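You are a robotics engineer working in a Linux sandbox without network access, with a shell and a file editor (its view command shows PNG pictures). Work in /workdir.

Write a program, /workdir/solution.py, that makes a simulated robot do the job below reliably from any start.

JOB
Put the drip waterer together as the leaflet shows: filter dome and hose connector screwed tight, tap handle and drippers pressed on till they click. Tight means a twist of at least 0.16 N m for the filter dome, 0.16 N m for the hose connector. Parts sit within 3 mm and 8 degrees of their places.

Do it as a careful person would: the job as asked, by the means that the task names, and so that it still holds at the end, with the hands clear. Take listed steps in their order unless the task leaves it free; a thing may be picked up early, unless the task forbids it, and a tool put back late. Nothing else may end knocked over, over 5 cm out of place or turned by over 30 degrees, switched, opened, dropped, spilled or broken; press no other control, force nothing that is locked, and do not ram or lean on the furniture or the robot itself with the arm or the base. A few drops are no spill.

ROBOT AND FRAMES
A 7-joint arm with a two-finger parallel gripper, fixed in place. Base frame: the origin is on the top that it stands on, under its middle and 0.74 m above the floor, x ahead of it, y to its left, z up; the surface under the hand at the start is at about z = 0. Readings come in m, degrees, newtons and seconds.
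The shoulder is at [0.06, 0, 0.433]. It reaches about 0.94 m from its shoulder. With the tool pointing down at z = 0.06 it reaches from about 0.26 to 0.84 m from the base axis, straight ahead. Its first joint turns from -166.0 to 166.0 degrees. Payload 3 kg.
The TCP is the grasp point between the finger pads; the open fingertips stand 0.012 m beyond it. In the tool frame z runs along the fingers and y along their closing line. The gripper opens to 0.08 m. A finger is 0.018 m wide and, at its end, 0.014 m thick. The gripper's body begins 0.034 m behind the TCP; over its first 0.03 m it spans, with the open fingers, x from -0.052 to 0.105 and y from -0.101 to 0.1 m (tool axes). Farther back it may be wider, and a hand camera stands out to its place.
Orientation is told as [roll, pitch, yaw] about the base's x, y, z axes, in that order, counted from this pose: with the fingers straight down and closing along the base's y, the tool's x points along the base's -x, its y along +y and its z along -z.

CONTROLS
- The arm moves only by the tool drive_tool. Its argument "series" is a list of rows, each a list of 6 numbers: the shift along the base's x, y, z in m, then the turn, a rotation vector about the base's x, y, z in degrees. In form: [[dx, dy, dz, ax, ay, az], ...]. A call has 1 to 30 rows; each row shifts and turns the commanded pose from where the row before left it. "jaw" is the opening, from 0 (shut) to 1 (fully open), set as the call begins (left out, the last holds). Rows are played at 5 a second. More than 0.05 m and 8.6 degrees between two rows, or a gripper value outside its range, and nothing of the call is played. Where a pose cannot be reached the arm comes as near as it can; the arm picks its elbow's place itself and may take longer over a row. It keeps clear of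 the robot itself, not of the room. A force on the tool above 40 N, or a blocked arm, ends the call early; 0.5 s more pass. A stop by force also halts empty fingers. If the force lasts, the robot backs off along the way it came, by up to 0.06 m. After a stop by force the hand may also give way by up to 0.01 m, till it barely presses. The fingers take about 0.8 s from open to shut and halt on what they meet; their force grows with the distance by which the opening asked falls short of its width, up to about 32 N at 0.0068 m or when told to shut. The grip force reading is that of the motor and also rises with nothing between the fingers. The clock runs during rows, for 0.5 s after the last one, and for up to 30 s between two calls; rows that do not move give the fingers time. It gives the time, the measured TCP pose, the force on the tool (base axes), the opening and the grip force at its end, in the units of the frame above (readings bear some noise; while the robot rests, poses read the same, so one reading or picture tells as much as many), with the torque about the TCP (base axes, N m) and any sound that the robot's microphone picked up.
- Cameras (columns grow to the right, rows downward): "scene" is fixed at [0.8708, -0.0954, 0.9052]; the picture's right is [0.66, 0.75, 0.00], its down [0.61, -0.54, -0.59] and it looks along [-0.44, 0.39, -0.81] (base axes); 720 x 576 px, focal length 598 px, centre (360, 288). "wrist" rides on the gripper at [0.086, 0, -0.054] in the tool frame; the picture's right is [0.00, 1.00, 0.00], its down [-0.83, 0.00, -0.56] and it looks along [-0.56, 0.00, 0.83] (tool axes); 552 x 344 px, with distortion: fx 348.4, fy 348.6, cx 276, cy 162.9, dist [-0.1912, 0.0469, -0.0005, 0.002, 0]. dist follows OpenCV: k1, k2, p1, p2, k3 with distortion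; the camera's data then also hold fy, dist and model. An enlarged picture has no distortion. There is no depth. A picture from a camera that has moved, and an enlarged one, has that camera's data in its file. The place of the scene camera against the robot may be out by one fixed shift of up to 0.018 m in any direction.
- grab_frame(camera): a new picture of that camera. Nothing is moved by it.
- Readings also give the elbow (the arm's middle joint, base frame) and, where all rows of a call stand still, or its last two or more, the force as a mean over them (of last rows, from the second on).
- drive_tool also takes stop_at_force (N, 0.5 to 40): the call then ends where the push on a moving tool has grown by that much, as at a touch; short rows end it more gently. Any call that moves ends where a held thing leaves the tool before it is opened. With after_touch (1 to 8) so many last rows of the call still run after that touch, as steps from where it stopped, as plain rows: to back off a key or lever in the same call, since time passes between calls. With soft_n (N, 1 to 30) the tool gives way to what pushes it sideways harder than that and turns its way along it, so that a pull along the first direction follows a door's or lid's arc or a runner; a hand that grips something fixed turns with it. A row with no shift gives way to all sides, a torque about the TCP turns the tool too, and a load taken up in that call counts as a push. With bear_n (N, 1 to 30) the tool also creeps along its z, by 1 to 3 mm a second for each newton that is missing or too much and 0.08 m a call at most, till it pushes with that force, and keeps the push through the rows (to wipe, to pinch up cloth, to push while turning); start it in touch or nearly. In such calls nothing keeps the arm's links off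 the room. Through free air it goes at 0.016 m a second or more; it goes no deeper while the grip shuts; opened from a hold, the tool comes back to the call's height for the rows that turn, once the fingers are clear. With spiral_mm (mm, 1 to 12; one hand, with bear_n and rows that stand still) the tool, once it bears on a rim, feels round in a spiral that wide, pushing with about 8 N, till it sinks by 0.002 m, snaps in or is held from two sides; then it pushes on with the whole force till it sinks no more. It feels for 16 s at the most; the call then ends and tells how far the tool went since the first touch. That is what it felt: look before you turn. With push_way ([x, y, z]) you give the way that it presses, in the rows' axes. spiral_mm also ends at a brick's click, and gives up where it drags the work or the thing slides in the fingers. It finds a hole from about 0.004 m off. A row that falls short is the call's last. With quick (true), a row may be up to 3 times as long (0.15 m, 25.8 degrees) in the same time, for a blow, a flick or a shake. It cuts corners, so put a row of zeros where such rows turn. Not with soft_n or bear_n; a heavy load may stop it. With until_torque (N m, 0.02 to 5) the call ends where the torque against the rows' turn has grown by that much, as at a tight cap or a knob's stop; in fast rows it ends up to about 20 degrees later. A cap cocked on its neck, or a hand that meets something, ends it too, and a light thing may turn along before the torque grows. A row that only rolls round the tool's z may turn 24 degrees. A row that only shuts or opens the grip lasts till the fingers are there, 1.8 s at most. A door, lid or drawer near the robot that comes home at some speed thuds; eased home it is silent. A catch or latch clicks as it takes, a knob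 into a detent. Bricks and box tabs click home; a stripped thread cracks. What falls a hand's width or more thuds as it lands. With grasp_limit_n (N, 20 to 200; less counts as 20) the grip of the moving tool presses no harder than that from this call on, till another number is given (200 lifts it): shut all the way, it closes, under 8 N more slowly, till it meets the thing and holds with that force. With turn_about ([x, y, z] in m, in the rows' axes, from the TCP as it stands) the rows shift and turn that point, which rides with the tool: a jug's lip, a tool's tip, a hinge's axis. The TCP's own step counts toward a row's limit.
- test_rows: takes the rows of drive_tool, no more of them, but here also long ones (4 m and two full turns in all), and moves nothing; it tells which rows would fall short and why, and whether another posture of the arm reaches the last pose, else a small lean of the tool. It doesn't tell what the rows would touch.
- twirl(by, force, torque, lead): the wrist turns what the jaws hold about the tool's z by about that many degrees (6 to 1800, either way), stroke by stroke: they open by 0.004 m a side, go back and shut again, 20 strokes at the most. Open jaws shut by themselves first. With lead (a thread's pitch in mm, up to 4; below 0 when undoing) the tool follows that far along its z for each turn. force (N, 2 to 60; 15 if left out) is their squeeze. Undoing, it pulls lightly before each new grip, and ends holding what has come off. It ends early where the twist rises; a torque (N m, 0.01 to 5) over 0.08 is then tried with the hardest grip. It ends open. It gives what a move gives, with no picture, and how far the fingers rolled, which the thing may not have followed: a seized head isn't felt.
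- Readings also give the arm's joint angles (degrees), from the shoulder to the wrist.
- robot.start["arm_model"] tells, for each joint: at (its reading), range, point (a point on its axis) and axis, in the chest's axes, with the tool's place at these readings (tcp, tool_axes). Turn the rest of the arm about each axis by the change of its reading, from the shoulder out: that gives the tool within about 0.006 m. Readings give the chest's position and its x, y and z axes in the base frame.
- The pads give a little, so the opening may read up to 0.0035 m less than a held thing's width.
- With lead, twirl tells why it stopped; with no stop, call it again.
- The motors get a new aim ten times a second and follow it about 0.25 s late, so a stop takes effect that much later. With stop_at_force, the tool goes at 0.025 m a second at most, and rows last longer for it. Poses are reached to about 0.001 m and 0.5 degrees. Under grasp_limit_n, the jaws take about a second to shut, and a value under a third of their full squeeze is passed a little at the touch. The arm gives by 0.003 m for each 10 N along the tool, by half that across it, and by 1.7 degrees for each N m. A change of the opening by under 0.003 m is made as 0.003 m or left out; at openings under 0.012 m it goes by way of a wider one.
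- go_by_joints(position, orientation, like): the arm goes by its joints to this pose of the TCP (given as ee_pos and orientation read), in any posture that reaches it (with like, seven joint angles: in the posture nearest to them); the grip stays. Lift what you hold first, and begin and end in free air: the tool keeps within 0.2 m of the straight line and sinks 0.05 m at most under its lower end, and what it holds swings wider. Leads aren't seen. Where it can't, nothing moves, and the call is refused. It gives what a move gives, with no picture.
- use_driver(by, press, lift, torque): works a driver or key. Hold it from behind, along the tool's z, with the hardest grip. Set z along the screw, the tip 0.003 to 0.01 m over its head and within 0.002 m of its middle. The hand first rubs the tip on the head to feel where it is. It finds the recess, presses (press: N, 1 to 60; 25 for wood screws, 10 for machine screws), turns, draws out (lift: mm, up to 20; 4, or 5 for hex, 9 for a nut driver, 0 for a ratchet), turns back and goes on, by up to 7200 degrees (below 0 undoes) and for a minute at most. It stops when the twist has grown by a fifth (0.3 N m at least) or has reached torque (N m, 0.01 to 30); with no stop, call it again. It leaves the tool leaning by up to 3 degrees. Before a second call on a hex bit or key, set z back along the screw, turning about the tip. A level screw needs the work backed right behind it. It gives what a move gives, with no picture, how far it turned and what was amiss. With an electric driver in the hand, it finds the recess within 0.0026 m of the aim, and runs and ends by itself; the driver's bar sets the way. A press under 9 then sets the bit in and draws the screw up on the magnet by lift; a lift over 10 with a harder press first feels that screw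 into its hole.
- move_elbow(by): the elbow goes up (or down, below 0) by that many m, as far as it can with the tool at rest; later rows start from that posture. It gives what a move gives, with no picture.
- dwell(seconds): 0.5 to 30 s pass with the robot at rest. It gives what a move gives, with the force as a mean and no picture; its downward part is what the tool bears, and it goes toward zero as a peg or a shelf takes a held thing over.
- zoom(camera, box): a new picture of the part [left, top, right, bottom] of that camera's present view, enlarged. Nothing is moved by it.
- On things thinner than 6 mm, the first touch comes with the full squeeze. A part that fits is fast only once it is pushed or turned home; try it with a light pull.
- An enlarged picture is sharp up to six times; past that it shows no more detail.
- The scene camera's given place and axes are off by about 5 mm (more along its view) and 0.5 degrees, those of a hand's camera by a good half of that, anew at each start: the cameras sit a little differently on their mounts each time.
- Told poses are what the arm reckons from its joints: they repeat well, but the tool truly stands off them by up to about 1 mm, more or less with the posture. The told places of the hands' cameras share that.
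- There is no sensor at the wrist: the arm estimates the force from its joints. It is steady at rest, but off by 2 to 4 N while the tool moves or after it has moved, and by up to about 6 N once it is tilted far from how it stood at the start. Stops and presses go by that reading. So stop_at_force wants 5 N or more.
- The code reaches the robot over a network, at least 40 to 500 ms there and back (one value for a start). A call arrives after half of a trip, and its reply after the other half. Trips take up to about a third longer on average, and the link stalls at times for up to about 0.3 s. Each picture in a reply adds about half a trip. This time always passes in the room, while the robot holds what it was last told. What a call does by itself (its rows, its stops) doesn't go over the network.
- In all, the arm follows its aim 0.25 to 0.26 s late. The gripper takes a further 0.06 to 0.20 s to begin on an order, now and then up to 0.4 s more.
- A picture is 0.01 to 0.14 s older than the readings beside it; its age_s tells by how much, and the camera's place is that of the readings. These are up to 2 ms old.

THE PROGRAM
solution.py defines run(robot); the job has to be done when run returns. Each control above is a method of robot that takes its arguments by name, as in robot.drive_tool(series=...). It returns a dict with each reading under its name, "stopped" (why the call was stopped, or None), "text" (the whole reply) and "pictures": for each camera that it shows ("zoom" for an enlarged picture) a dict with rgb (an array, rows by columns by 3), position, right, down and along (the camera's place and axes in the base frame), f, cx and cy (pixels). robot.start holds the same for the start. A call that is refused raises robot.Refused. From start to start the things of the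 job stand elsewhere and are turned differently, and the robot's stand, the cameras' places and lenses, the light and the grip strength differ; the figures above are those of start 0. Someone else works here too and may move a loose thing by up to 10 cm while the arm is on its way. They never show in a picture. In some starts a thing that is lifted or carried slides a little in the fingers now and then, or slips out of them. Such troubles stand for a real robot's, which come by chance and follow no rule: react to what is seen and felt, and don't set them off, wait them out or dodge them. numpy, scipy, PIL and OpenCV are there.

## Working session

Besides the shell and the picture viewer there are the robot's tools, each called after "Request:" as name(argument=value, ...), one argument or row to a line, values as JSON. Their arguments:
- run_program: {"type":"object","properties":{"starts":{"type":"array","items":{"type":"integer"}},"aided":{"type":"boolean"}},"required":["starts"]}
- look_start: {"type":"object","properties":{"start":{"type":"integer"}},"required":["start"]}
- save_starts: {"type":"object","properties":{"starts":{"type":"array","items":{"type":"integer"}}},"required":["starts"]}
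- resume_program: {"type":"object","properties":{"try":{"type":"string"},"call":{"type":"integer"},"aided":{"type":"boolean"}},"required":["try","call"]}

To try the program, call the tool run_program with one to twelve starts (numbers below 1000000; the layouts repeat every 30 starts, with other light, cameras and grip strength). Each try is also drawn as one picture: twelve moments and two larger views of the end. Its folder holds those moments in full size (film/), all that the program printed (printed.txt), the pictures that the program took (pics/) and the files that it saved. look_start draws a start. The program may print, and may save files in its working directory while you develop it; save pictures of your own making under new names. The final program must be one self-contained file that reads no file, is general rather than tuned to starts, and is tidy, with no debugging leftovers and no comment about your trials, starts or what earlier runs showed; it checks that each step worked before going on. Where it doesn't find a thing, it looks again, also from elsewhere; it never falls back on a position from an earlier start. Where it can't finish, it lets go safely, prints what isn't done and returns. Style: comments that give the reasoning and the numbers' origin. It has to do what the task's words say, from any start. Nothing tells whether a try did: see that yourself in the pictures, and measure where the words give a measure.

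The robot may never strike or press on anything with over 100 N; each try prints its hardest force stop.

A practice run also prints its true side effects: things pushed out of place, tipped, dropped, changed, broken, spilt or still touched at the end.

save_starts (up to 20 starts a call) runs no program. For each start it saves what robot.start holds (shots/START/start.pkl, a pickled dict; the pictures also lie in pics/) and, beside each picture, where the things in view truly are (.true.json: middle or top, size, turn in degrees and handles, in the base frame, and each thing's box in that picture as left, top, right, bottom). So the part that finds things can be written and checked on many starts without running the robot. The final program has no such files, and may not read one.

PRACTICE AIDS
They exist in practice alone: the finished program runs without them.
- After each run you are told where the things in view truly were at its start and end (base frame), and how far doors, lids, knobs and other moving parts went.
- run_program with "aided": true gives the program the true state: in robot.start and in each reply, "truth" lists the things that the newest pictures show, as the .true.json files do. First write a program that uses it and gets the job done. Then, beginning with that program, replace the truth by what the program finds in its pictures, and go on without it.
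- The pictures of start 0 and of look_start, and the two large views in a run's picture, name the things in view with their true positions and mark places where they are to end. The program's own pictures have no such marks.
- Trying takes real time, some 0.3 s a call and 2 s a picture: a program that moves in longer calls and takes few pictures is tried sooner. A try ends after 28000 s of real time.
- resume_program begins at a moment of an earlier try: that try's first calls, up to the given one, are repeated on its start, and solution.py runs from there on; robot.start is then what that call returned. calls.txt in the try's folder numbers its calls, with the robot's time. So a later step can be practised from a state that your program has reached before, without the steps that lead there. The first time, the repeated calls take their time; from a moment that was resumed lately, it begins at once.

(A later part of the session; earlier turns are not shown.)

```bash
cd /workdir; ls; ls src runs; wc -l src/*
```

```text
cal.pkl
cal_man.py
cal_shape.py
ex2.py
ex3.py
ex_base.py
mont.py
pics
rect.py
runs
shots
solution.py
src
start0
t_find.py
tr.py
v
runs:
002_start0
003_start0
004_start0
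005_start0
006_start0
007_start0
007_start1
007_start10
007_start2
007_start3
007_start4
007_start5
007_start6
007_start7
007_start8
007_start9

src:
a_geo.py
b_kin.py
c_arm.py
dev.py
e_see.py
f_things.py
   87 src/a_geo.py
  181 src/b_kin.py
  119 src/c_arm.py
   12 src/dev.py
  186 src/e_see.py
  181 src/f_things.py
  766 total
```

```bash
cd /workdir; cat src/a_geo.py src/dev.py src/b_kin.py src/c_arm.py
```

```text
import itertools
from dataclasses import dataclass, field

import cv2
import numpy as np
from scipy.ndimage import map_coordinates
from scipy.optimize import least_squares
from scipy.spatial.transform import Rotation

# ---------------------------------------------------------------------------
# Poses: 4 x 4 matrices, or stacks of them. Millimetres and degrees throughout.
# ---------------------------------------------------------------------------

UP = np.array([0.0, 0.0, 1.0])


def shift(x=0.0, y=0.0, z=0.0):
    x, y, z = np.broadcast_arrays(x, y, z)
    T = np.tile(np.eye(4), x.shape + (1, 1))
    T[..., 0, 3], T[..., 1, 3], T[..., 2, 3] = x, y, z
    return T


def turn(axis, degrees):
    i, j = {"x": (1, 2), "y": (2, 0), "z": (0, 1)}[axis]
    a = np.radians(degrees)
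    T = np.tile(np.eye(4), np.shape(a) + (1, 1))
    T[..., i, i] = T[..., j, j] = np.cos(a)
    T[..., j, i], T[..., i, j] = np.sin(a), -np.sin(a)
    return T


def frame(R, p):
    T = np.eye(4)
    T[:3, :3], T[:3, 3] = R, p
    return T


def step(v):
    """The pose given by a shift v[:3] and a rotation vector v[3:]."""
    return frame(Rotation.from_rotvec(v[3:6], degrees=True).as_matrix(), v[:3])


def inv(T):
    return np.linalg.inv(T)


def place(T, points):
    """Points (n, 3) of the frame or frames T, told in the frame around."""
    return np.asarray(points, float) @ np.swapaxes(T[..., :3, :3], -1, -2) + T[..., None, :3, 3]


def at(T, x=0.0, y=0.0, z=0.0):
    return T[..., :3, :3] @ np.array([x, y, z], float) + T[..., :3, 3]


def difference(A, B):
    """Shift and rotation vector, in the outer axes, that lead from pose A to pose B."""
    w = Rotation.from_matrix(B[:3, :3] @ A[:3, :3].T).as_rotvec(degrees=True)
    return np.r_[B[:3, 3] - A[:3, 3], w]


def length(v):
    return np.linalg.norm(v, axis=-1)


def unit(v):
    return v / np.maximum(length(v), 1e-9)[..., None]


def angle(u, v):
    return np.degrees(np.arccos(np.clip(np.sum(unit(u) * unit(v), -1), -1, 1)))


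def wrap(degrees, period=360.0):
    return (degrees + period / 2) % period - period / 2


def heading(v):
    return np.degrees(np.arctan2(v[..., 1], v[..., 0]))


def grid(*axes):
    """All combinations of the values, as one flat array for each axis."""
    return [a.ravel() for a in np.meshgrid(*axes, indexing="ij")]


import time as _time, pickle as _pickle
VERBOSE = True
def log(*a):
    print(*[np.round(x, 2).tolist() if isinstance(x, (np.ndarray, float, np.floating)) else x for x in a])
def trace(control, arguments, r):
    if not VERBOSE: return
    a = {k: v for k, v in arguments.items() if k not in ('series', 'position', 'orientation', 'like')}
    extra = [l for l in r['text'].split('\n') if not l.startswith(('clock', 'ee_pos', 'orientation', 'force:', 'mean force', 'wrist_torque', 'grip_width', 'finger_force', 'joint', 'elbow', 'chest'))]
    s = ''
    if 'series' in arguments: s = (np.sum(arguments['series'], 0) * [1000, 1000, 1000, 1, 1, 1]).round(1).tolist()
    if 'like' in arguments: s = 'dq %.1f' % np.abs(np.array(arguments['like']) - r['joint angles']).max()
    print('   .', r['clock'], control[:5], s, a or '', (np.array(r['ee_pos']) * 1000).round(1).tolist(), r['orientation'], 'F', r['force'], 'T', r['wrist_torque'], 'w', round(r['grip_width'] * 1000, 1), r['finger_force'], r['stopped'] or '', extra or '')
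# ---------------------------------------------------------------------------
# The arm's kinematics. The lengths are the distances between the joint axes
# that robot.start["arm_model"] tells; the joints turn about z y z y z y z.
# ---------------------------------------------------------------------------

SHOULDER = np.array([60.0, 0.0, 433.0])
UPPER_ARM = np.array([82.5, 0.0, 316.0])
FOREARM = np.array([-82.5, 0.0, 384.0])
WRIST_TO_TCP = np.array([-88.0, 0.0, 207.0])
JOINT_LOW = np.array([-164.0, -99.0, -164.0, 6.0, -164.0, -33.0, -209.0])
JOINT_HIGH = np.array([164.0, 99.0, 164.0, 174.0, 164.0, 179.0, 119.0])
FINGERS_DOWN = turn("y", 180.0)      # the pose that the robot calls orientation [0, 0, 0]


def link_frames(q):
    """Frames of the upper arm, the forearm, the two wrist links and the tool at joint angles q."""
    q = np.moveaxis(np.asarray(q, float), -1, 0)
    upper = shift(*SHOULDER) @ turn("z", q[0]) @ turn("y", q[1]) @ turn("z", q[2])
    fore = upper @ shift(*UPPER_ARM) @ turn("y", q[3])
    wrist = fore @ shift(*FOREARM) @ turn("z", q[4])
    bent = wrist @ turn("y", q[5])
    return upper, fore, wrist, bent, bent @ shift(*WRIST_TO_TCP) @ turn("z", q[6])


def tool_pose(q):
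    return link_frames(q)[-1]


def joint_margin(q):
    return np.minimum(q - JOINT_LOW, JOINT_HIGH - q)


def postures(T, last=np.arange(-204.0, 116.0, 4.0)):
    """Joint angles (n, 7) that reach the tool pose T, in closed form for each angle of the last joint."""
    bent = T @ turn("z", -last) @ shift(*-WRIST_TO_TCP)
    w = np.einsum("nji,nj->ni", bent[:, :3, :3], bent[:, :3, 3] - SHOULDER)
    a, b = length(UPPER_ARM), length(FOREARM)
    cosine = (length(w) ** 2 - a * a - b * b) / (2 * a * b)
    elbow = np.degrees(np.arccos(np.clip(cosine, -1, 1))) + angle(UPPER_ARM, FOREARM)
    u = turn("y", -elbow)[:, :3, :3] @ UPPER_ARM + FOREARM
    sine = -w[:, 1] / u[:, 0]
    ok = (np.abs(cosine) < 1) & (np.abs(sine) < 1)
    bent, w, u, elbow, last = bent[ok], w[ok], u[ok], elbow[ok], last[ok]
    roll = np.degrees(np.arcsin(sine[ok]))
    found = []
    for q5 in (roll, wrap(180 - roll)):
        q6 = wrap(np.degrees(np.arctan2(u[:, 0] * np.cos(np.radians(q5)), u[:, 2]) - np.arctan2(w[:, 0], w[:, 2])))
        R = bent @ turn("y", -q6) @ turn("z", -q5) @ turn("y", -elbow)
        q1, q2 = heading(R[:, :2, 2]), angle(R[:, :3, 2], UP)
        q3 = np.degrees(np.arctan2(R[:, 2, 1], -R[:, 2, 0]))
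        found.append(np.c_[q1, q2, q3, elbow, q5, q6, last])
        found.append(np.c_[wrap(q1 + 180), -q2, wrap(q3 + 180), elbow, q5, q6, last])
    q = np.vstack(found)
    return q[joint_margin(q).min(1) > 2]


def follow(q, T):
    """The posture at pose T that the least joint motion from q leads to, as in a straight move; or None."""
    q = np.array(q, float)
    weight = np.r_[np.ones(3), np.full(3, 4.0)]       # one degree counts as 4 mm
    for _ in range(60):
        tools = tool_pose(q + np.vstack([np.zeros(7), 0.1 * np.eye(7)]))
        error = difference(tools[0], T) * weight
        if length(error) < 0.1:
            return q if joint_margin(q).min() > 1 else None
        turns = Rotation.from_matrix(tools[1:, :3, :3] @ tools[0, :3, :3].T).as_rotvec(degrees=True)
        J = (np.c_[tools[1:, :3, 3] - tools[0, :3, 3], turns] * weight).T / 0.1
        dq = J.T @ np.linalg.solve(J @ J.T + 0.02 * np.eye(6), error)
        q += dq / max(1.0, np.abs(dq).max() / 5)
    return None


def awkwardness(q):
    """Low for postures with the elbow up, a plain wrist and room left in every joint."""
    cramped = np.sum(np.maximum(0, 1 - joint_margin(q) / [30, 20, 30, 12, 30, 20, 30]) ** 2, -1)
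    straight = np.maximum(0, 1 - (q[..., 3] - 27) / 25) ** 2
    return 4 * cramped + 2 * straight + (q[..., 2] / 70) ** 2 + (q[..., 4] / 110) ** 2


# ---------------------------------------------------------------------------
# What the robot has to keep clear of, and its own shape.
# ---------------------------------------------------------------------------

@dataclass
class Block:
    """A box, or a cylinder round its z, with its middle at `pose`."""
    pose: np.ndarray
    half: np.ndarray
    round: bool = False

    def __post_init__(self):
        self.back = inv(self.pose)

    def moved(self, T, grown=0.0):
        return Block(T @ self.pose, self.half + grown, self.round)

    def distance(self, points):
        p = np.abs(points @ self.back[:3, :3].T + self.back[:3, 3])
        if self.round:
            p = np.stack([np.hypot(p[..., 0], p[..., 1]), p[..., 2]], -1)
        d = p - self.half[-p.shape[-1]:]
        return length(np.maximum(d, 0)) + np.minimum(d.max(-1), 0)

    def skin(self, spacing):
        """Points all over the surface."""
        counts = np.ceil(2 * self.half / spacing).astype(int) + 1
        p = np.stack(grid(*[np.linspace(-1, 1, n) for n in counts]), -1)
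        p = p[np.abs(p).max(1) > 0.999]
        if self.round:
            p[:, :2] = unit(p[:, :2]) * np.abs(p[:, :2]).max(1, keepdims=True)
        return place(self.pose, p * self.half)


def box(xs, ys, zs):
    low, high = np.array([xs, ys, zs], float).T
    return Block(shift(*(low + high) / 2), (high - low) / 2)


def post(radius, z0, z1, x=0.0, y=0.0):
    return Block(shift(x, y, (z0 + z1) / 2), np.array([radius, radius, (z1 - z0) / 2]), True)


# The hand in its own axes: the robot's description, refined from a side view of the hand.
CAMERA_HOUSING = Block(shift(93.5, 0, -67.5) @ turn("y", -34.1), np.array([13.0, 17.0, 13.0]))
PALM = [
    box((-20, 20), (-102, 102), (-60, -34)),
    box((-29, 29), (-102, 102), (-107, -60)),
    box((-45, 45), (-102, 102), (-155, -107)),
    box((-52, -29), (-19, 19), (-84, -47)),
    Block(shift(57, 0, -86) @ turn("y", -23.0), np.array([32.0, 6.0, 6.0])),
    CAMERA_HOUSING,
]
PALM_POINTS = np.vstack([b.skin(s) for b, s in zip(PALM, (14, 22, 35, 14, 16, 13))])
# One finger with its pad at y = 0; the corners of its tip are cut off by 3 mm.
FINGER = [box((-6, 6), (0, 14), (9, 12)), box((-9, 9), (0, 14.5), (-8, 9)),
          box((-10, 10), (0, 21), (-20, -8)), box((-11, 11), (0, 27), (-34, -20))]
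FINGER_POINTS = np.vstack([b.skin(s) for b, s in zip(FINGER, (7, 9, 12, 14))])
# Balls round the links: the link's number in link_frames, the middle there, the radius.
LINK_BALLS = [(1, (0, 0, 0), 95), (1, (-82, 0, 120), 70), (1, (-82, 0, 220), 70), (2, (0, 0, -90), 85),
              (2, (0, 45, 0), 70), (2, (0, -45, 0), 70), (3, (-88, 0, -15), 65), (3, (-88, 0, 55), 50)]
# The robot's stand as the scene camera shows it: foot, plate and the pole on the plate; then the trunk.
STAND = [post(100, 0, 60), box((-220, 140), (-140, 220), (55, 103)), post(50, 100, 1500, -185, 165)]
TRUNK = [post(78, 100, 300, 60), box((-95, 60), (-95, 95), (100, 200)), post(115, 300, 500, 60)]


def finger_points(opening):
    one = FINGER_POINTS + [0, opening / 2, 0]
    return np.vstack([one, one * [1, -1, 1]])


def clearance(points, blocks, radii=0.0, far=60.0):
    """For each set of points (..., n, 3), its least distance from the blocks, up to `far`."""
    shape = points.shape[:-2]
    points = points.reshape((-1,) + points.shape[-2:])
    middle = points.mean(1)
    reach = (length(points - middle[:, None]) + radii).max(1)
    least = np.full(len(points), far)
    for block in blocks:
        near = block.distance(middle) - reach < least
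        if near.any():
            least[near] = np.minimum(least[near], (block.distance(points[near]) - radii).min(-1))
    return least.reshape(shape)


def hand_clearance(T, opening, blocks):
    """The palm counts as 2 mm thicker, as its shape is known less well than the fingers'."""
    return np.minimum(clearance(place(T, finger_points(opening)), blocks),
                      clearance(place(T, PALM_POINTS), blocks) - 2)


def arm_clearance(q, blocks):
    """The links' distance from the blocks, and the hand's from the forearm and the upper arm."""
    frames = link_frames(q)
    balls = np.stack([at(frames[link], *middle) for link, middle, _ in LINK_BALLS], -2)
    radii = np.array([radius for _, _, radius in LINK_BALLS], float)
    corners = place(frames[-1], [(100, 0, -70), (0, 90, -60), (0, -90, -60), (0, 90, -140), (0, -90, -140)])
    own = np.concatenate([balls[..., :4, :], place(frames[0], [(0, 0, 150), (0, 0, 250)])], -2)
    folded = length(corners[..., None, :] - own[..., None, :, :]).min((-1, -2)) - 90
    return np.minimum(clearance(balls, blocks, radii), folded)


# ---------------------------------------------------------------------------
# Moving the arm.
# ---------------------------------------------------------------------------

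class Trouble(Exception):
    """A step did not work out; whoever asked for it looks again and tries anew."""


class Arm:
    def __init__(self, robot):
        self.robot = robot
        self.load = np.zeros((0, 3))        # surface points of what the fingers hold, in the tool's axes
        self.random = np.random.default_rng(0)
        self.read(robot.start)

    def read(self, reply):
        self.reply = reply
        R = Rotation.from_euler("xyz", reply["orientation"], degrees=True).as_matrix()
        self.pose = frame(R @ FINGERS_DOWN[:3, :3], 1000 * np.array(reply["ee_pos"]))
        self.joints = np.array(reply["joint angles"])
        self.opening = 1000 * reply["grip_width"]
        self.force = np.array(reply["force"])
        return reply

    def call(self, control, **arguments):
        try:
            reply = getattr(self.robot, control)(**arguments)
        except self.robot.Refused as refusal:
            raise Trouble(f"{control} was refused: {refusal}") from None
        trace(control, arguments, reply)  # DEV
        return self.read(reply)

    def drive(self, rows, **options):
        """drive_tool, with the rows' shifts in mm."""
        series = np.reshape(rows, (-1, 6)) * np.r_[np.full(3, 0.001), np.ones(3)]
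        return self.call("drive_tool", series=series.tolist(), **options)

    def wait(self, seconds=0.5):
        return self.call("dwell", seconds=seconds)

    def grip(self, opening, **options):
        return self.drive(np.zeros(6), jaw=float(np.clip(opening / 80, 0, 1)), **options)

    def slide(self, T, stride=15.0, **options):
        """Straight to the pose T, `stride` mm a row."""
        d = difference(self.pose, T)
        n = int(np.clip(np.ceil(max(length(d[:3]) / stride, length(d[3:]) / 5)), 1, 28))
        return self.drive([d / n] * n + [np.zeros(6)], **options)

    def room(self, q, blocks):
        """How far the robot and its load stay from everything in the postures q."""
        T = tool_pose(q)
        least = np.minimum(hand_clearance(T, self.opening, blocks + STAND + TRUNK), arm_clearance(q, blocks + STAND))
        if len(self.load):
            least = np.minimum(least, clearance(place(T, self.load), blocks + STAND + TRUNK))
        return least

    def route(self, goal, blocks, wanted=18.0):
        """Postures to pass on the way to `goal`, straight in joint space, as low over things as is safe."""
        start = self.joints
        ends = tool_pose(np.array([start, goal]))
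        at_ends = self.room(np.array([start, goal]), blocks) - 1

        def clear(*stops):
            q = np.vstack([np.linspace(a, b, 2 + int(np.abs(a - b).max() / 2)) for a, b in zip(stops, stops[1:])])
            # Near its two ends a way can't have more room than the ends have themselves.
            gone = length(tool_pose(q)[:, None, :3, 3] - ends[:, :3, 3])
            need = np.minimum(wanted, (at_ends + 0.2 * gone).min(1))
            return all((self.room(q[k::4], blocks) >= need[k::4]).all() for k in range(min(4, len(q))))

        def raised(q, T):
            higher = [q]
            for rise in (30, 60, 100, 150, 220):
                q = follow(q, shift(z=rise) @ T)
                if q is None or not clear(higher[-1], q):
                    break
                higher.append(q)
            return higher

        if clear(start, goal):
            return [goal]
        leave, arrive = raised(start, ends[0]), raised(goal, ends[1])
        for i, j in sorted(itertools.product(range(len(leave)), range(len(arrive))), key=sum)[1:]:
            stops = [leave[i]] * (i > 0) + [arrive[j]] * (j > 0) + [goal]
            if clear(start, *stops):
                return stops
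        for tries in range(150):
            # Otherwise by way of some posture with the hand high and in front of the shoulder.
            share = self.random.uniform(0.2, 0.8)
            via = share * leave[-1] + (1 - share) * arrive[-1]
            via[[1, 3]] += self.random.uniform(0, 1) * (np.array([0, 110]) - via[[1, 3]])
            via = np.clip(via + self.random.normal(0, 5 + tries / 5, 7), JOINT_LOW + 6, JOINT_HIGH - 6)
            stops = [leave[-1], via, arrive[-1], goal]
            if clear(start, *stops):
                return stops
        raise Trouble("no clear way to the next pose")

    def travel(self, goal, blocks):
        """To the posture `goal`, in pieces short enough that the arm keeps to the checked way."""
        for stop in self.route(goal, blocks):
            start = self.joints
            pieces = int(np.ceil(np.max(np.abs(stop - start) / [40, 30, 40, 40, 60, 50, 90]) - 0.01))
            for q in np.linspace(start, stop, pieces + 1)[1:]:
                T = tool_pose(q)
                turned = Rotation.from_matrix(T[:3, :3] @ FINGERS_DOWN[:3, :3]).as_euler("xyz", degrees=True)
                reply = self.call("go_by_joints", position=(T[:3, 3] / 1000).tolist(),
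                                  orientation=turned.tolist(), like=q.tolist())
                if reply["stopped"] or length(self.pose[:3, 3] - T[:3, 3]) > 10:
                    raise Trouble(f"the arm was stopped on its way: {reply['stopped']}")

    def best_posture(self, T, blocks, wanted=8.0):
        """The handiest clear posture for the pose T, and its cost; (None, inf) if there is none."""
        q = postures(T)
        cost = awkwardness(q) + np.abs(q - self.joints).sum(1) / 600
        order = np.argsort(cost)[:24]
        order = order[arm_clearance(q[order], blocks + STAND) > wanted] if len(order) else order
        return (q[order[0]], cost[order[0]]) if len(order) else (None, np.inf)
```

```bash
cd /workdir; cat src/e_see.py src/f_things.py
```

```text
# ---------------------------------------------------------------------------
# Pictures, colours, and fitting a known shape to its outline.
# ---------------------------------------------------------------------------

def ramp(value, none, full):
    return np.clip((value - none) / (full - none), 0, 1)


# How well a pixel suits a colour, from 0 to 1. The picture is balanced so that the mat is a
# neutral grey of brightness v = 1; a = log(red / green) and b = log(blue / green). The limits lie
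# midway between the things' measured colours: wood (0.25, -0.35), brass (0.3, -1.2), the handle
# (0.7, -0.7), red (1.1, -0.1), green (-0.8, -0.7), the dome (-0.2, 0.25), the base plate (-0.2, -0.1).
COLOURS = {
    "red": lambda a, b, v: np.minimum(ramp(a, 0.35, 0.7), ramp(b + 0.42 * a, -0.06, 0.06)),
    "orange": lambda a, b, v: np.minimum(ramp(a + 0.22 * b, 0.2, 0.4), ramp(b + 0.42 * a, 0.06, -0.06)),
    "yellow": lambda a, b, v: np.minimum(ramp(-b - a, 0.15, 0.5), ramp(a, -0.25, -0.05)),
    "green": lambda a, b, v: np.minimum(ramp(-a, 0.25, 0.55), ramp(-b, 0.2, 0.45)),
    "blue": lambda a, b, v: ramp(b - 0.6 * a, 0.06, 0.2),
    "black": lambda a, b, v: np.minimum(ramp(v, 0.8, 0.5), ramp(b + 0.3 * a, -0.02, 0.05)) * (np.abs(b - a) < 0.25),
    "white": lambda a, b, v: np.minimum(ramp(v, 1.05, 1.45), ramp(np.hypot(a - 0.02, b - 0.02), 0.17, 0.1)),
    "plate": lambda a, b, v: np.minimum(ramp(-a, 0.05, 0.15), ramp(v, 0.95, 0.8)) * (b < 0.03) * (a > -0.45),
    "dark": lambda a, b, v: ramp(v, 1.4, 0.7),
}


class Picture:
    """An undistorted picture. `told` is its camera's pose as told, `pose` as we believe it."""

    def __init__(self, raw, correction=np.eye(4), mat=None, opening=None):
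        self.told = frame(np.c_[raw["right"], raw["down"], raw["along"]], 1000 * np.array(raw["position"]))
        self.pose = self.told @ correction
        self.f, self.centre = raw["f"], np.array([raw["cx"], raw["cy"]]) - 0.5
        self.raw = cv2.GaussianBlur(np.asarray(raw["rgb"], np.float32), (0, 0), 0.9)
        self.size = self.raw.shape[:2]
        self.opening = opening
        self.balance(np.median(self.raw, (0, 1)).mean() * np.ones(3) if mat is None else mat)

    def balance(self, mat):
        self.rgb = self.raw / np.float32(mat)
        logs = np.log(self.rgb + 0.065)       # the offset calms the grain in dark pixels
        self.tones = logs[..., 0] - logs[..., 1], logs[..., 2] - logs[..., 1], self.rgb.mean(-1)
        self.maps = {}

    def colour(self, name):
        if name not in self.maps:
            self.maps[name] = COLOURS[name](*self.tones).astype(np.float32)
        return self.maps[name]

    def lens(self, points):
        """Pixels of points that are told in the camera's axes."""
        return self.f * points[..., :2] / np.maximum(points[..., 2:], 1.0) + self.centre

    def pixels(self, points):
        return self.lens(place(inv(self.pose), points))

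    def scale(self, point):
        """Pixels for each millimetre at the point."""
        return self.f / max(1.0, at(inv(self.pose), *point)[2])

    def on_level(self, pixel, z):
        ray = self.pose[:3, :3] @ np.r_[(np.asarray(pixel) - self.centre) / self.f, 1.0]
        return self.pose[:3, 3] + ray * (z - self.pose[2, 3]) / min(ray[2], -1e-3)

    def inside(self, pixels, border=0):
        return ((pixels >= border) & (pixels <= np.array(self.size[::-1]) - 1 - border)).all(-1)

    def sample(self, image, pixels):
        return map_coordinates(image, [pixels[..., 1], pixels[..., 0]], order=1, mode="nearest")

    def paint(self, pieces, view):
        """The mask of convex pieces whose frame stands at `view` in the camera's axes."""
        mask = np.zeros(self.size, np.uint8)
        for piece in pieces:
            points = place(view, piece)
            if (points[:, 2] > 5).sum() >= 3:
                corners = np.clip(self.lens(points[points[:, 2] > 5]), -8000, 8000)
                cv2.fillConvexPoly(mask, cv2.convexHull(np.rint(16 * corners).astype(np.int32)), 1, shift=4)
        return mask


def lathe(*profile, sides=32):
    """The convex solid that the (radius, height) pairs sweep round z."""
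    a = np.arange(sides) * 2 * np.pi / sides
    return np.vstack([np.c_[r * np.cos(a), r * np.sin(a), np.full(sides, float(z))] for r, z in profile])


def brick(half_x, half_y, z0, z1, edge=0.0):
    """A box round z whose edges are rounded with the radius `edge`."""
    signs = np.stack(grid([-1, 1], [-1, 1], [-1, 1]), -1)
    ways = unit(np.stack(grid([0, 1], [0, 1], [0, 1]), -1)[1:].astype(float))
    corner = np.array([half_x, half_y, (z1 - z0) / 2]) - edge + edge * ways
    return np.unique((signs[:, None] * corner).reshape(-1, 3), axis=0) + [0, 0, (z0 + z1) / 2]


def grown(mask, pixels):
    return cv2.dilate(mask, np.ones((2 * int(pixels) + 1,) * 2, np.uint8))


@dataclass
class Sight:
    """A shape in a picture. view(x) is its pose in the camera's axes, given the unknowns x."""
    picture: Picture
    pieces: list
    colour: str
    view: object
    hidden: np.ndarray = None
    support: float = 0.0        # the share of the outline that lay on an edge in the last fit
    count: int = 0

    def outline(self, x):
        """Points of the shape on its visible outline, and the outward normals in the picture."""
        picture, view = self.picture, self.view(x)
        points, normals = [], []
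        for piece in self.pieces:
            pixels = picture.lens(place(view, piece))
            hull = cv2.convexHull(pixels.astype(np.float32), returnPoints=False)[:, 0]
            sides = pixels[np.roll(hull, -1)] - pixels[hull]
            ends = np.cumsum(length(sides))
            marks = np.linspace(0, ends[-1], int(np.clip(ends[-1] / 4, 8, 200)), endpoint=False)
            i = np.searchsorted(ends, marks, side="right")
            share = 1 - (ends[i] - marks) / length(sides)[i]
            points.append(piece[hull[i]] + share[:, None] * (piece[np.roll(hull, -1)[i]] - piece[hull[i]]))
            normals.append(unit(sides[i, ::-1] * [1, -1]))
        points, normals = np.vstack(points), np.vstack(normals)
        pixels = picture.lens(place(view, points))
        keep = picture.inside(pixels, 4) & (picture.sample(picture.paint(self.pieces, view), pixels + 2 * normals) == 0)
        if self.hidden is not None:
            keep &= picture.sample(self.hidden, pixels) == 0
        return points[keep], normals[keep]

    def edges(self, x, reach):
        """For points on the outline, where the edge of the colour lies within `reach` mm of each."""
        picture, view = self.picture, self.view(x)
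        points, normals = self.outline(x)
        seen = place(view, points)
        mm = np.median(seen[:, 2]) / picture.f if len(points) else 1.0
        n = int(np.clip(reach / mm, 2, 60))
        offsets = np.arange(-n - 4, n + 5)
        lines = picture.lens(seen)[:, None] + offsets[:, None] * normals[:, None]
        colour = picture.sample(picture.colour(self.colour), lines)
        rgb = np.stack([picture.sample(picture.rgb[..., k], lines) for k in range(3)], -1)
        # The colour tells which edge it is; the steepest change of the picture tells just where.
        fall = (colour[:, :-8] + colour[:, 2:-6] - colour[:, 6:-2] - colour[:, 8:]) / 2
        slope = length(rgb[:, 2:] - rgb[:, :-2])
        merit = (np.maximum(fall, 0) + 0.04 * colour[:, 1:-7]) * np.sqrt(slope[:, 3:-3])
        merit *= np.exp(-0.5 * (offsets[4:-4] / (n + 1)) ** 2)
        peak = (slope[:, 3:-3] >= slope[:, 2:-4]) & (slope[:, 3:-3] >= slope[:, 4:-2])
        row, k = np.arange(len(points)), np.argmax(merit * peak, 1)
        before, top, after = (slope[row, k + j] for j in (2, 3, 4))
        found = k - n + 0.5 * (after - before) / np.maximum(2 * top - before - after, 1e-6)
        weight = ramp((merit * peak)[row, k], 0.005, 0.1) * ramp(top, 0.02, 0.06)
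        return points, normals, picture.lens(seen) + np.clip(found, -n - 1, n + 1)[:, None] * normals, weight, mm


def fit(sights, spread, reach, x=None):
    """The unknowns that lay the shapes' outlines on the pictures' edges.

    `spread` is how far from zero each unknown is expected to be, and `reach` how far off
    (in mm) the outlines may be at first. Returns the unknowns and their remaining spread.
    """
    spread = np.asarray(spread, float)
    x = np.zeros(len(spread)) if x is None else x.copy()
    for far in np.r_[np.geomspace(reach, 0.7, 5), 0.7]:
        found = [sight.edges(x, far) for sight in sights]

        def misses(x):
            return [np.sum((s.picture.lens(place(s.view(x), points)) - edge) * normals, -1) * mm
                    for s, (points, normals, edge, _, mm) in zip(sights, found)]

        # Neighbouring points share their errors, so an outline counts as 40 points of 0.15 mm at most.
        trust = np.concatenate([w * min(1.0, 40 / max(len(w), 1)) / max(0.15, 0.5 * mm) ** 2 for *_, w, mm in found])
        soft = np.concatenate([np.full(len(w), max(far / 3, 0.8 * mm)) for *_, w, mm in found])
        r = np.concatenate(misses(x))
        J = np.stack([(np.concatenate(misses(x + 0.01 * e)) - r) / 0.01 for e in np.eye(len(x))], -1)
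        dx = np.zeros(len(x))
        for _ in range(4):
            w = trust / (1 + ((r + J @ dx) / soft) ** 2) ** 2
            H = J.T @ (w[:, None] * J) + np.diag(spread ** -2)
            dx = -np.linalg.solve(H, J.T @ (w * r) + x / spread ** 2)
        x = x + dx
    for sight, miss, (*_, w, mm) in zip(sights, misses(x), found):
        sight.count = len(w)
        sight.support = float(np.mean((np.abs(miss) < max(0.45, mm)) * np.minimum(1, 3 * w))) if len(w) else 0.0
    return x, np.sqrt(np.diag(np.linalg.inv(H)))


# ---------------------------------------------------------------------------
# The things of the job. Sizes were measured in close pictures of the hand's camera.
# The manifold's frame lies on the table under its middle: x runs from the inlet to the
# last outlet, and y points to the leaflet.
# ---------------------------------------------------------------------------

MAT_TOP, BODY_TOP = 8.0, 50.0
INLET_X, TAP_X, FILTER_X = -145.0, -88.0, -20.0
OUTLET_X = 46.0 + 35.0 * np.arange(4)
INLET = [lathe((10, 50), (10, 59.5), (8.6, 61)) + [INLET_X, 0, 0]]
TAP = [place(shift(TAP_X) @ turn("z", 30), lathe((10.9, 50), (10.9, 55), sides=6)),
       brick(3.2, 3.2, 55, 67) + [TAP_X, 0, 0]]
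OUTLETS = [[lathe((2.9, 50), (2.9, 57.7), (1.8, 61), sides=16) + [x, 0, 0]] for x in OUTLET_X]
BORE = [lathe((12.5, 69)) + [FILTER_X, 0, 0]]
BRASS = INLET + TAP + sum(OUTLETS, [])

MAT = box((-400, 400), (-160, 170), (-50, MAT_TOP))
TABLE = box((-2000, 2000), (-2000, 2000), (-200, 0))
BASE_PLATE = box((-180, 180), (-45, 45), (0, 18))
CORNER_STOPS = [box(sorted((160 * i, 188 * i)), sorted((26 * j, 53 * j)), (0, 18)) for i in (-1, 1) for j in (-1, 1)]
BODY = [box((-166, 166), (-17, 17), (0, BODY_TOP)), post(27.5, 0, 56, FILTER_X), post(19, 0, 69, FILTER_X)]
FITTINGS = [post(10, 0, 61, INLET_X), post(11, 0, 55, TAP_X), post(5, 0, 67, TAP_X)] + [post(3, 0, 61, x) for x in OUTLET_X]
RING_RAILS = [box((x - 3, x + 3), (22, 98), (0, 18)) for x in (-264, -236)]
# The leaflet leans back by 30 degrees from y = 180 to the window sill; the wall is behind it.
LEAFLET = [Block(shift(0, 180) @ turn("x", -30) @ shift(0, 40, 150), np.array([210.0, 40.0, 160.0])),
           box((-210, 210), (180, 380), (0, 4))]
WALL = [box((-2000, 2000), (330, 900), (245, 300)), box((-2000, 2000), (380, 900), (0, 2000))]


@dataclass
class Part:
    """A loose part. Its frame lies in the middle of the face that is down once it is mounted."""
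    name: str
    colour: str
    pieces: list            # convex pieces that make up its outline
    blocks: list            # its bulk, for keeping clear of it
    rests: list             # turns about its x and y that it can come to rest in; the first is upright
    holds: list             # (axis it is pinched along, height of the pinch, width, half the height of the faces)
    seat: tuple             # x and z of its frame on the manifold
    round: bool = True
    convex: bool = False    # see-through or latticed: only the hull of its colour is of use
    pose: np.ndarray = None
    mounted: bool = False
    false_leads: list = field(default_factory=list)

    def __post_init__(self):
        self.points = np.vstack(self.pieces)
        self.height = self.points[:, 2].max()
        self.radius = length(self.points[:, :2]).max()
        self.skin = np.vstack([block.skin(9) for block in self.blocks])

    def middle(self, T=None):
        return at(self.pose if T is None else T, z=self.height / 2)

    def resting(self, rest, yaw, x, y, level):
        """Its pose in that rest, with its middle over (x, y) and its lowest point at z = level."""
        T = turn("x", rest[0]) @ turn("y", rest[1]) @ shift(z=-self.height / 2)
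        return shift(x, y, level - place(T, self.points)[:, 2].min()) @ turn("z", yaw) @ T

    def tilt(self, T=None):
        return angle((self.pose if T is None else T)[..., :3, 2], UP)


def make_parts():
    """The parts in the order of the leaflet's steps 2 to 7."""
    sector = np.array([(r * np.cos(a), r * np.sin(a), z) for r in (19.5, 27) for a in (0, np.pi / 12) for z in (0, 5)])
    ring = [place(turn("z", a), sector) for a in range(0, 360, 15)]
    cartridge = [lathe((12, 0), (12, 47), (11, 48))]
    dome = [lathe((25.2, 0), (25.2, 16)), lathe((22.3, 16), (22.3, 57), (20.5, 59))]
    connector = [lathe((15.6, 0), (15.6, 17), (13, 20.5)), lathe((8.2, 20.5), (8.2, 28.5)),
                 lathe((6.6, 28.5), (6.6, 32.5)), lathe((6.6, 32), (7.8, 33), (7.8, 39), (5.8, 43))]
    handle = [brick(8, 8, 0, 12, 0.6), brick(24, 6, 12, 28, 3)]
    dripper = [lathe((9.4, 0), (9.4, 19.5), (3.3, 22)), lathe((3.3, 22), (2.6, 27.3), sides=12),
               lathe((2.6, 27.3), (3.3, 28), (1.8, 33), sides=12)]
    parts = [
        Part("sealing ring", "red", ring, [post(27, 0, 5)], [(0, 0)],
             [("y", 2.5, 54, 2.5)], (FILTER_X, 56), convex=True),
        Part("filter cartridge", "yellow", cartridge, [post(12, 0, 48)], [(0, 0), (90, 0), (180, 0)],
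             [("y", 33, 24, 14), ("y", 15, 24, 14)], (FILTER_X, 56), convex=True),
        Part("filter dome", "blue", dome, [post(25.5, 0, 16), post(22.5, 16, 59)], [(0, 0), (94, 0), (180, 0)],
             [("y", 38, 44.6, 18)], (FILTER_X, 61), convex=True),
        Part("hose connector", "yellow", connector, [post(16, 0, 20.5), post(8.2, 20.5, 43)], [(0, 0), (109, 0)],
             [("y", 9, 31, 8), ("y", 31, 16, 8)], (INLET_X, 50)),
        Part("tap handle", "orange", handle, [box((-8, 8), (-8, 8), (0, 12)), box((-24, 24), (-6, 6), (12, 28))],
             [(0, 0), (97, 0), (180, 0), (0, 37)], [("x", 20, 48, 6), ("y", 20, 12, 6)], (TAP_X, 55), round=False),
    ]
    for colour, x in zip(("red", "black", "green", "white"), OUTLET_X):
        parts.append(Part(f"{colour} dripper", colour, dripper, [post(9.5, 0, 21), post(3.3, 21, 33)],
                          [(0, 0), (89, 0)], [("y", 11, 18.8, 9), ("z", 16.5, 33, 1.5)], (x, BODY_TOP)))
    return parts


def corners(blocks):
    return [block.skin(15 if block.round else 1e4) for block in blocks]


def find_manifold(picture):
    """The manifold's pose to some millimetres, from its dark green plate and its two big brass fittings."""
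    cell = 4.0
    steps = np.arange(-900, 900, cell)
    x, y = np.meshgrid(steps, steps)

    def from_above(colour, z):
        points = np.stack([x, y, np.full_like(x, z)], -1)
        pixels = picture.pixels(points)
        shown = picture.inside(pixels) & (place(inv(picture.pose), points)[..., 2] > 50)
        return picture.sample(picture.colour(colour), pixels) * shown

    plate = from_above("plate", 18)
    brass = cv2.blur(from_above("yellow", 57), (5, 5)) - cv2.blur(from_above("yellow", 57), (15, 15))
    brass = np.clip(cv2.dilate(brass, np.ones((3, 3))), 0, 0.3) / 0.3
    u, v = np.meshgrid(*[cell * np.arange(-54, 55)] * 2)
    best = (0.0, None)
    for yaw in np.arange(0, 360, 2.0):
        c, s = np.cos(np.radians(yaw)), np.sin(np.radians(yaw))
        if yaw < 180 or True:
            along, across = np.abs(c * u + s * v), np.abs(c * v - s * u)
            within = (along < 180) & (across < 45)
            around = (along < 204) & (across < 69) & ~within
            match = cv2.filter2D(plate, -1, np.float32(within / within.sum() - around / around.sum()))
        for along in (INLET_X, TAP_X):
            move = np.float32([[1, 0, -along * c / cell], [0, 1, -along * s / cell]])
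            match = match * (1 + 0.3 * cv2.warpAffine(brass, move, brass.shape))
        match *= x * -s + y * c > 100           # the leaflet and the wall are on the side away from the robot
        k = np.unravel_index(np.argmax(match), match.shape)
        if match[k] > best[0]:
            best = (match[k], shift(x[k], y[k]) @ turn("z", yaw))
    log("manifold score", best[0])  # DEV
    return best[1] if best[0] > 0.12 else None


def blobs(picture, part, hidden):
    """Filled masks of the patches that have the part's colour."""
    mask = np.uint8((picture.colour(part.colour) > 0.5) & (hidden == 0))
    gap = int(np.clip(picture.f / 170, 1, 9)) if part.convex else 1
    closed = cv2.morphologyEx(mask, cv2.MORPH_CLOSE, cv2.getStructuringElement(cv2.MORPH_ELLIPSE, (2 * gap + 1,) * 2))
    if part.colour in ("black", "white", "blue"):       # drops shadow lines, edges of the mat and grain
        closed = cv2.morphologyEx(closed, cv2.MORPH_OPEN, np.ones((3, 3), np.uint8))
    outlines = cv2.findContours(closed, cv2.RETR_EXTERNAL, cv2.CHAIN_APPROX_SIMPLE)[0]
    for outline in sorted(outlines, key=cv2.contourArea, reverse=True)[:25]:
        if cv2.contourArea(outline) > 25:
            blob = np.zeros_like(mask)
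            cv2.fillPoly(blob, [cv2.convexHull(outline) if part.convex else outline], 1)
            yield blob


def centroid(mask):
    m = cv2.moments(mask, True)
    return np.array([m["m10"], m["m01"]]) / max(m["m00"], 1), m["m00"]


def guesses(picture, part, blob, level):
    """Resting poses that explain the blob, as (overlap, pose), the best first. level(point) is the ground's z."""
    middle, area = centroid(blob)
    spot = picture.on_level(middle, MAT_TOP + 12)
    typical = picture.scale(spot) ** 2 * part.radius * (2 * part.height if part.height > 10 else 3 * part.radius)
    if not 0.2 < area / typical < 2.0:
        return []
    pieces = [part.points] if part.convex else part.pieces
    ground, found = level(spot), []
    for rest in part.rests:
        plain = part.round and rest[0] % 180 == 0
        for yaw in [0] if plain else range(0, 180 if rest in ((0, 0), (180, 0)) else 360, 15):
            T = part.resting(rest, yaw, 0, 0, ground)
            z = part.middle(T)[2]
            T = shift(*picture.on_level(middle, z)[:2]) @ T
            mask = picture.paint(pieces, inv(picture.pose) @ T)
            off = middle - centroid(mask)[0]
            mask = np.roll(mask, np.rint(off[::-1]).astype(int), (0, 1))
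            T = shift(*(picture.on_level(middle + off, z) - picture.on_level(middle, z))) @ T
            both = np.count_nonzero(mask & blob)
            found.append((both / (np.count_nonzero(mask) + area - both), T))
    return sorted(found, key=lambda guess: -guess[0])


def nudged(part, T, x):
    """The pose T shifted by x[:3] and turned by x[3:6] about the part's middle."""
    middle = part.middle(T)
    return shift(*middle) @ step(x) @ shift(*-middle) @ T
```

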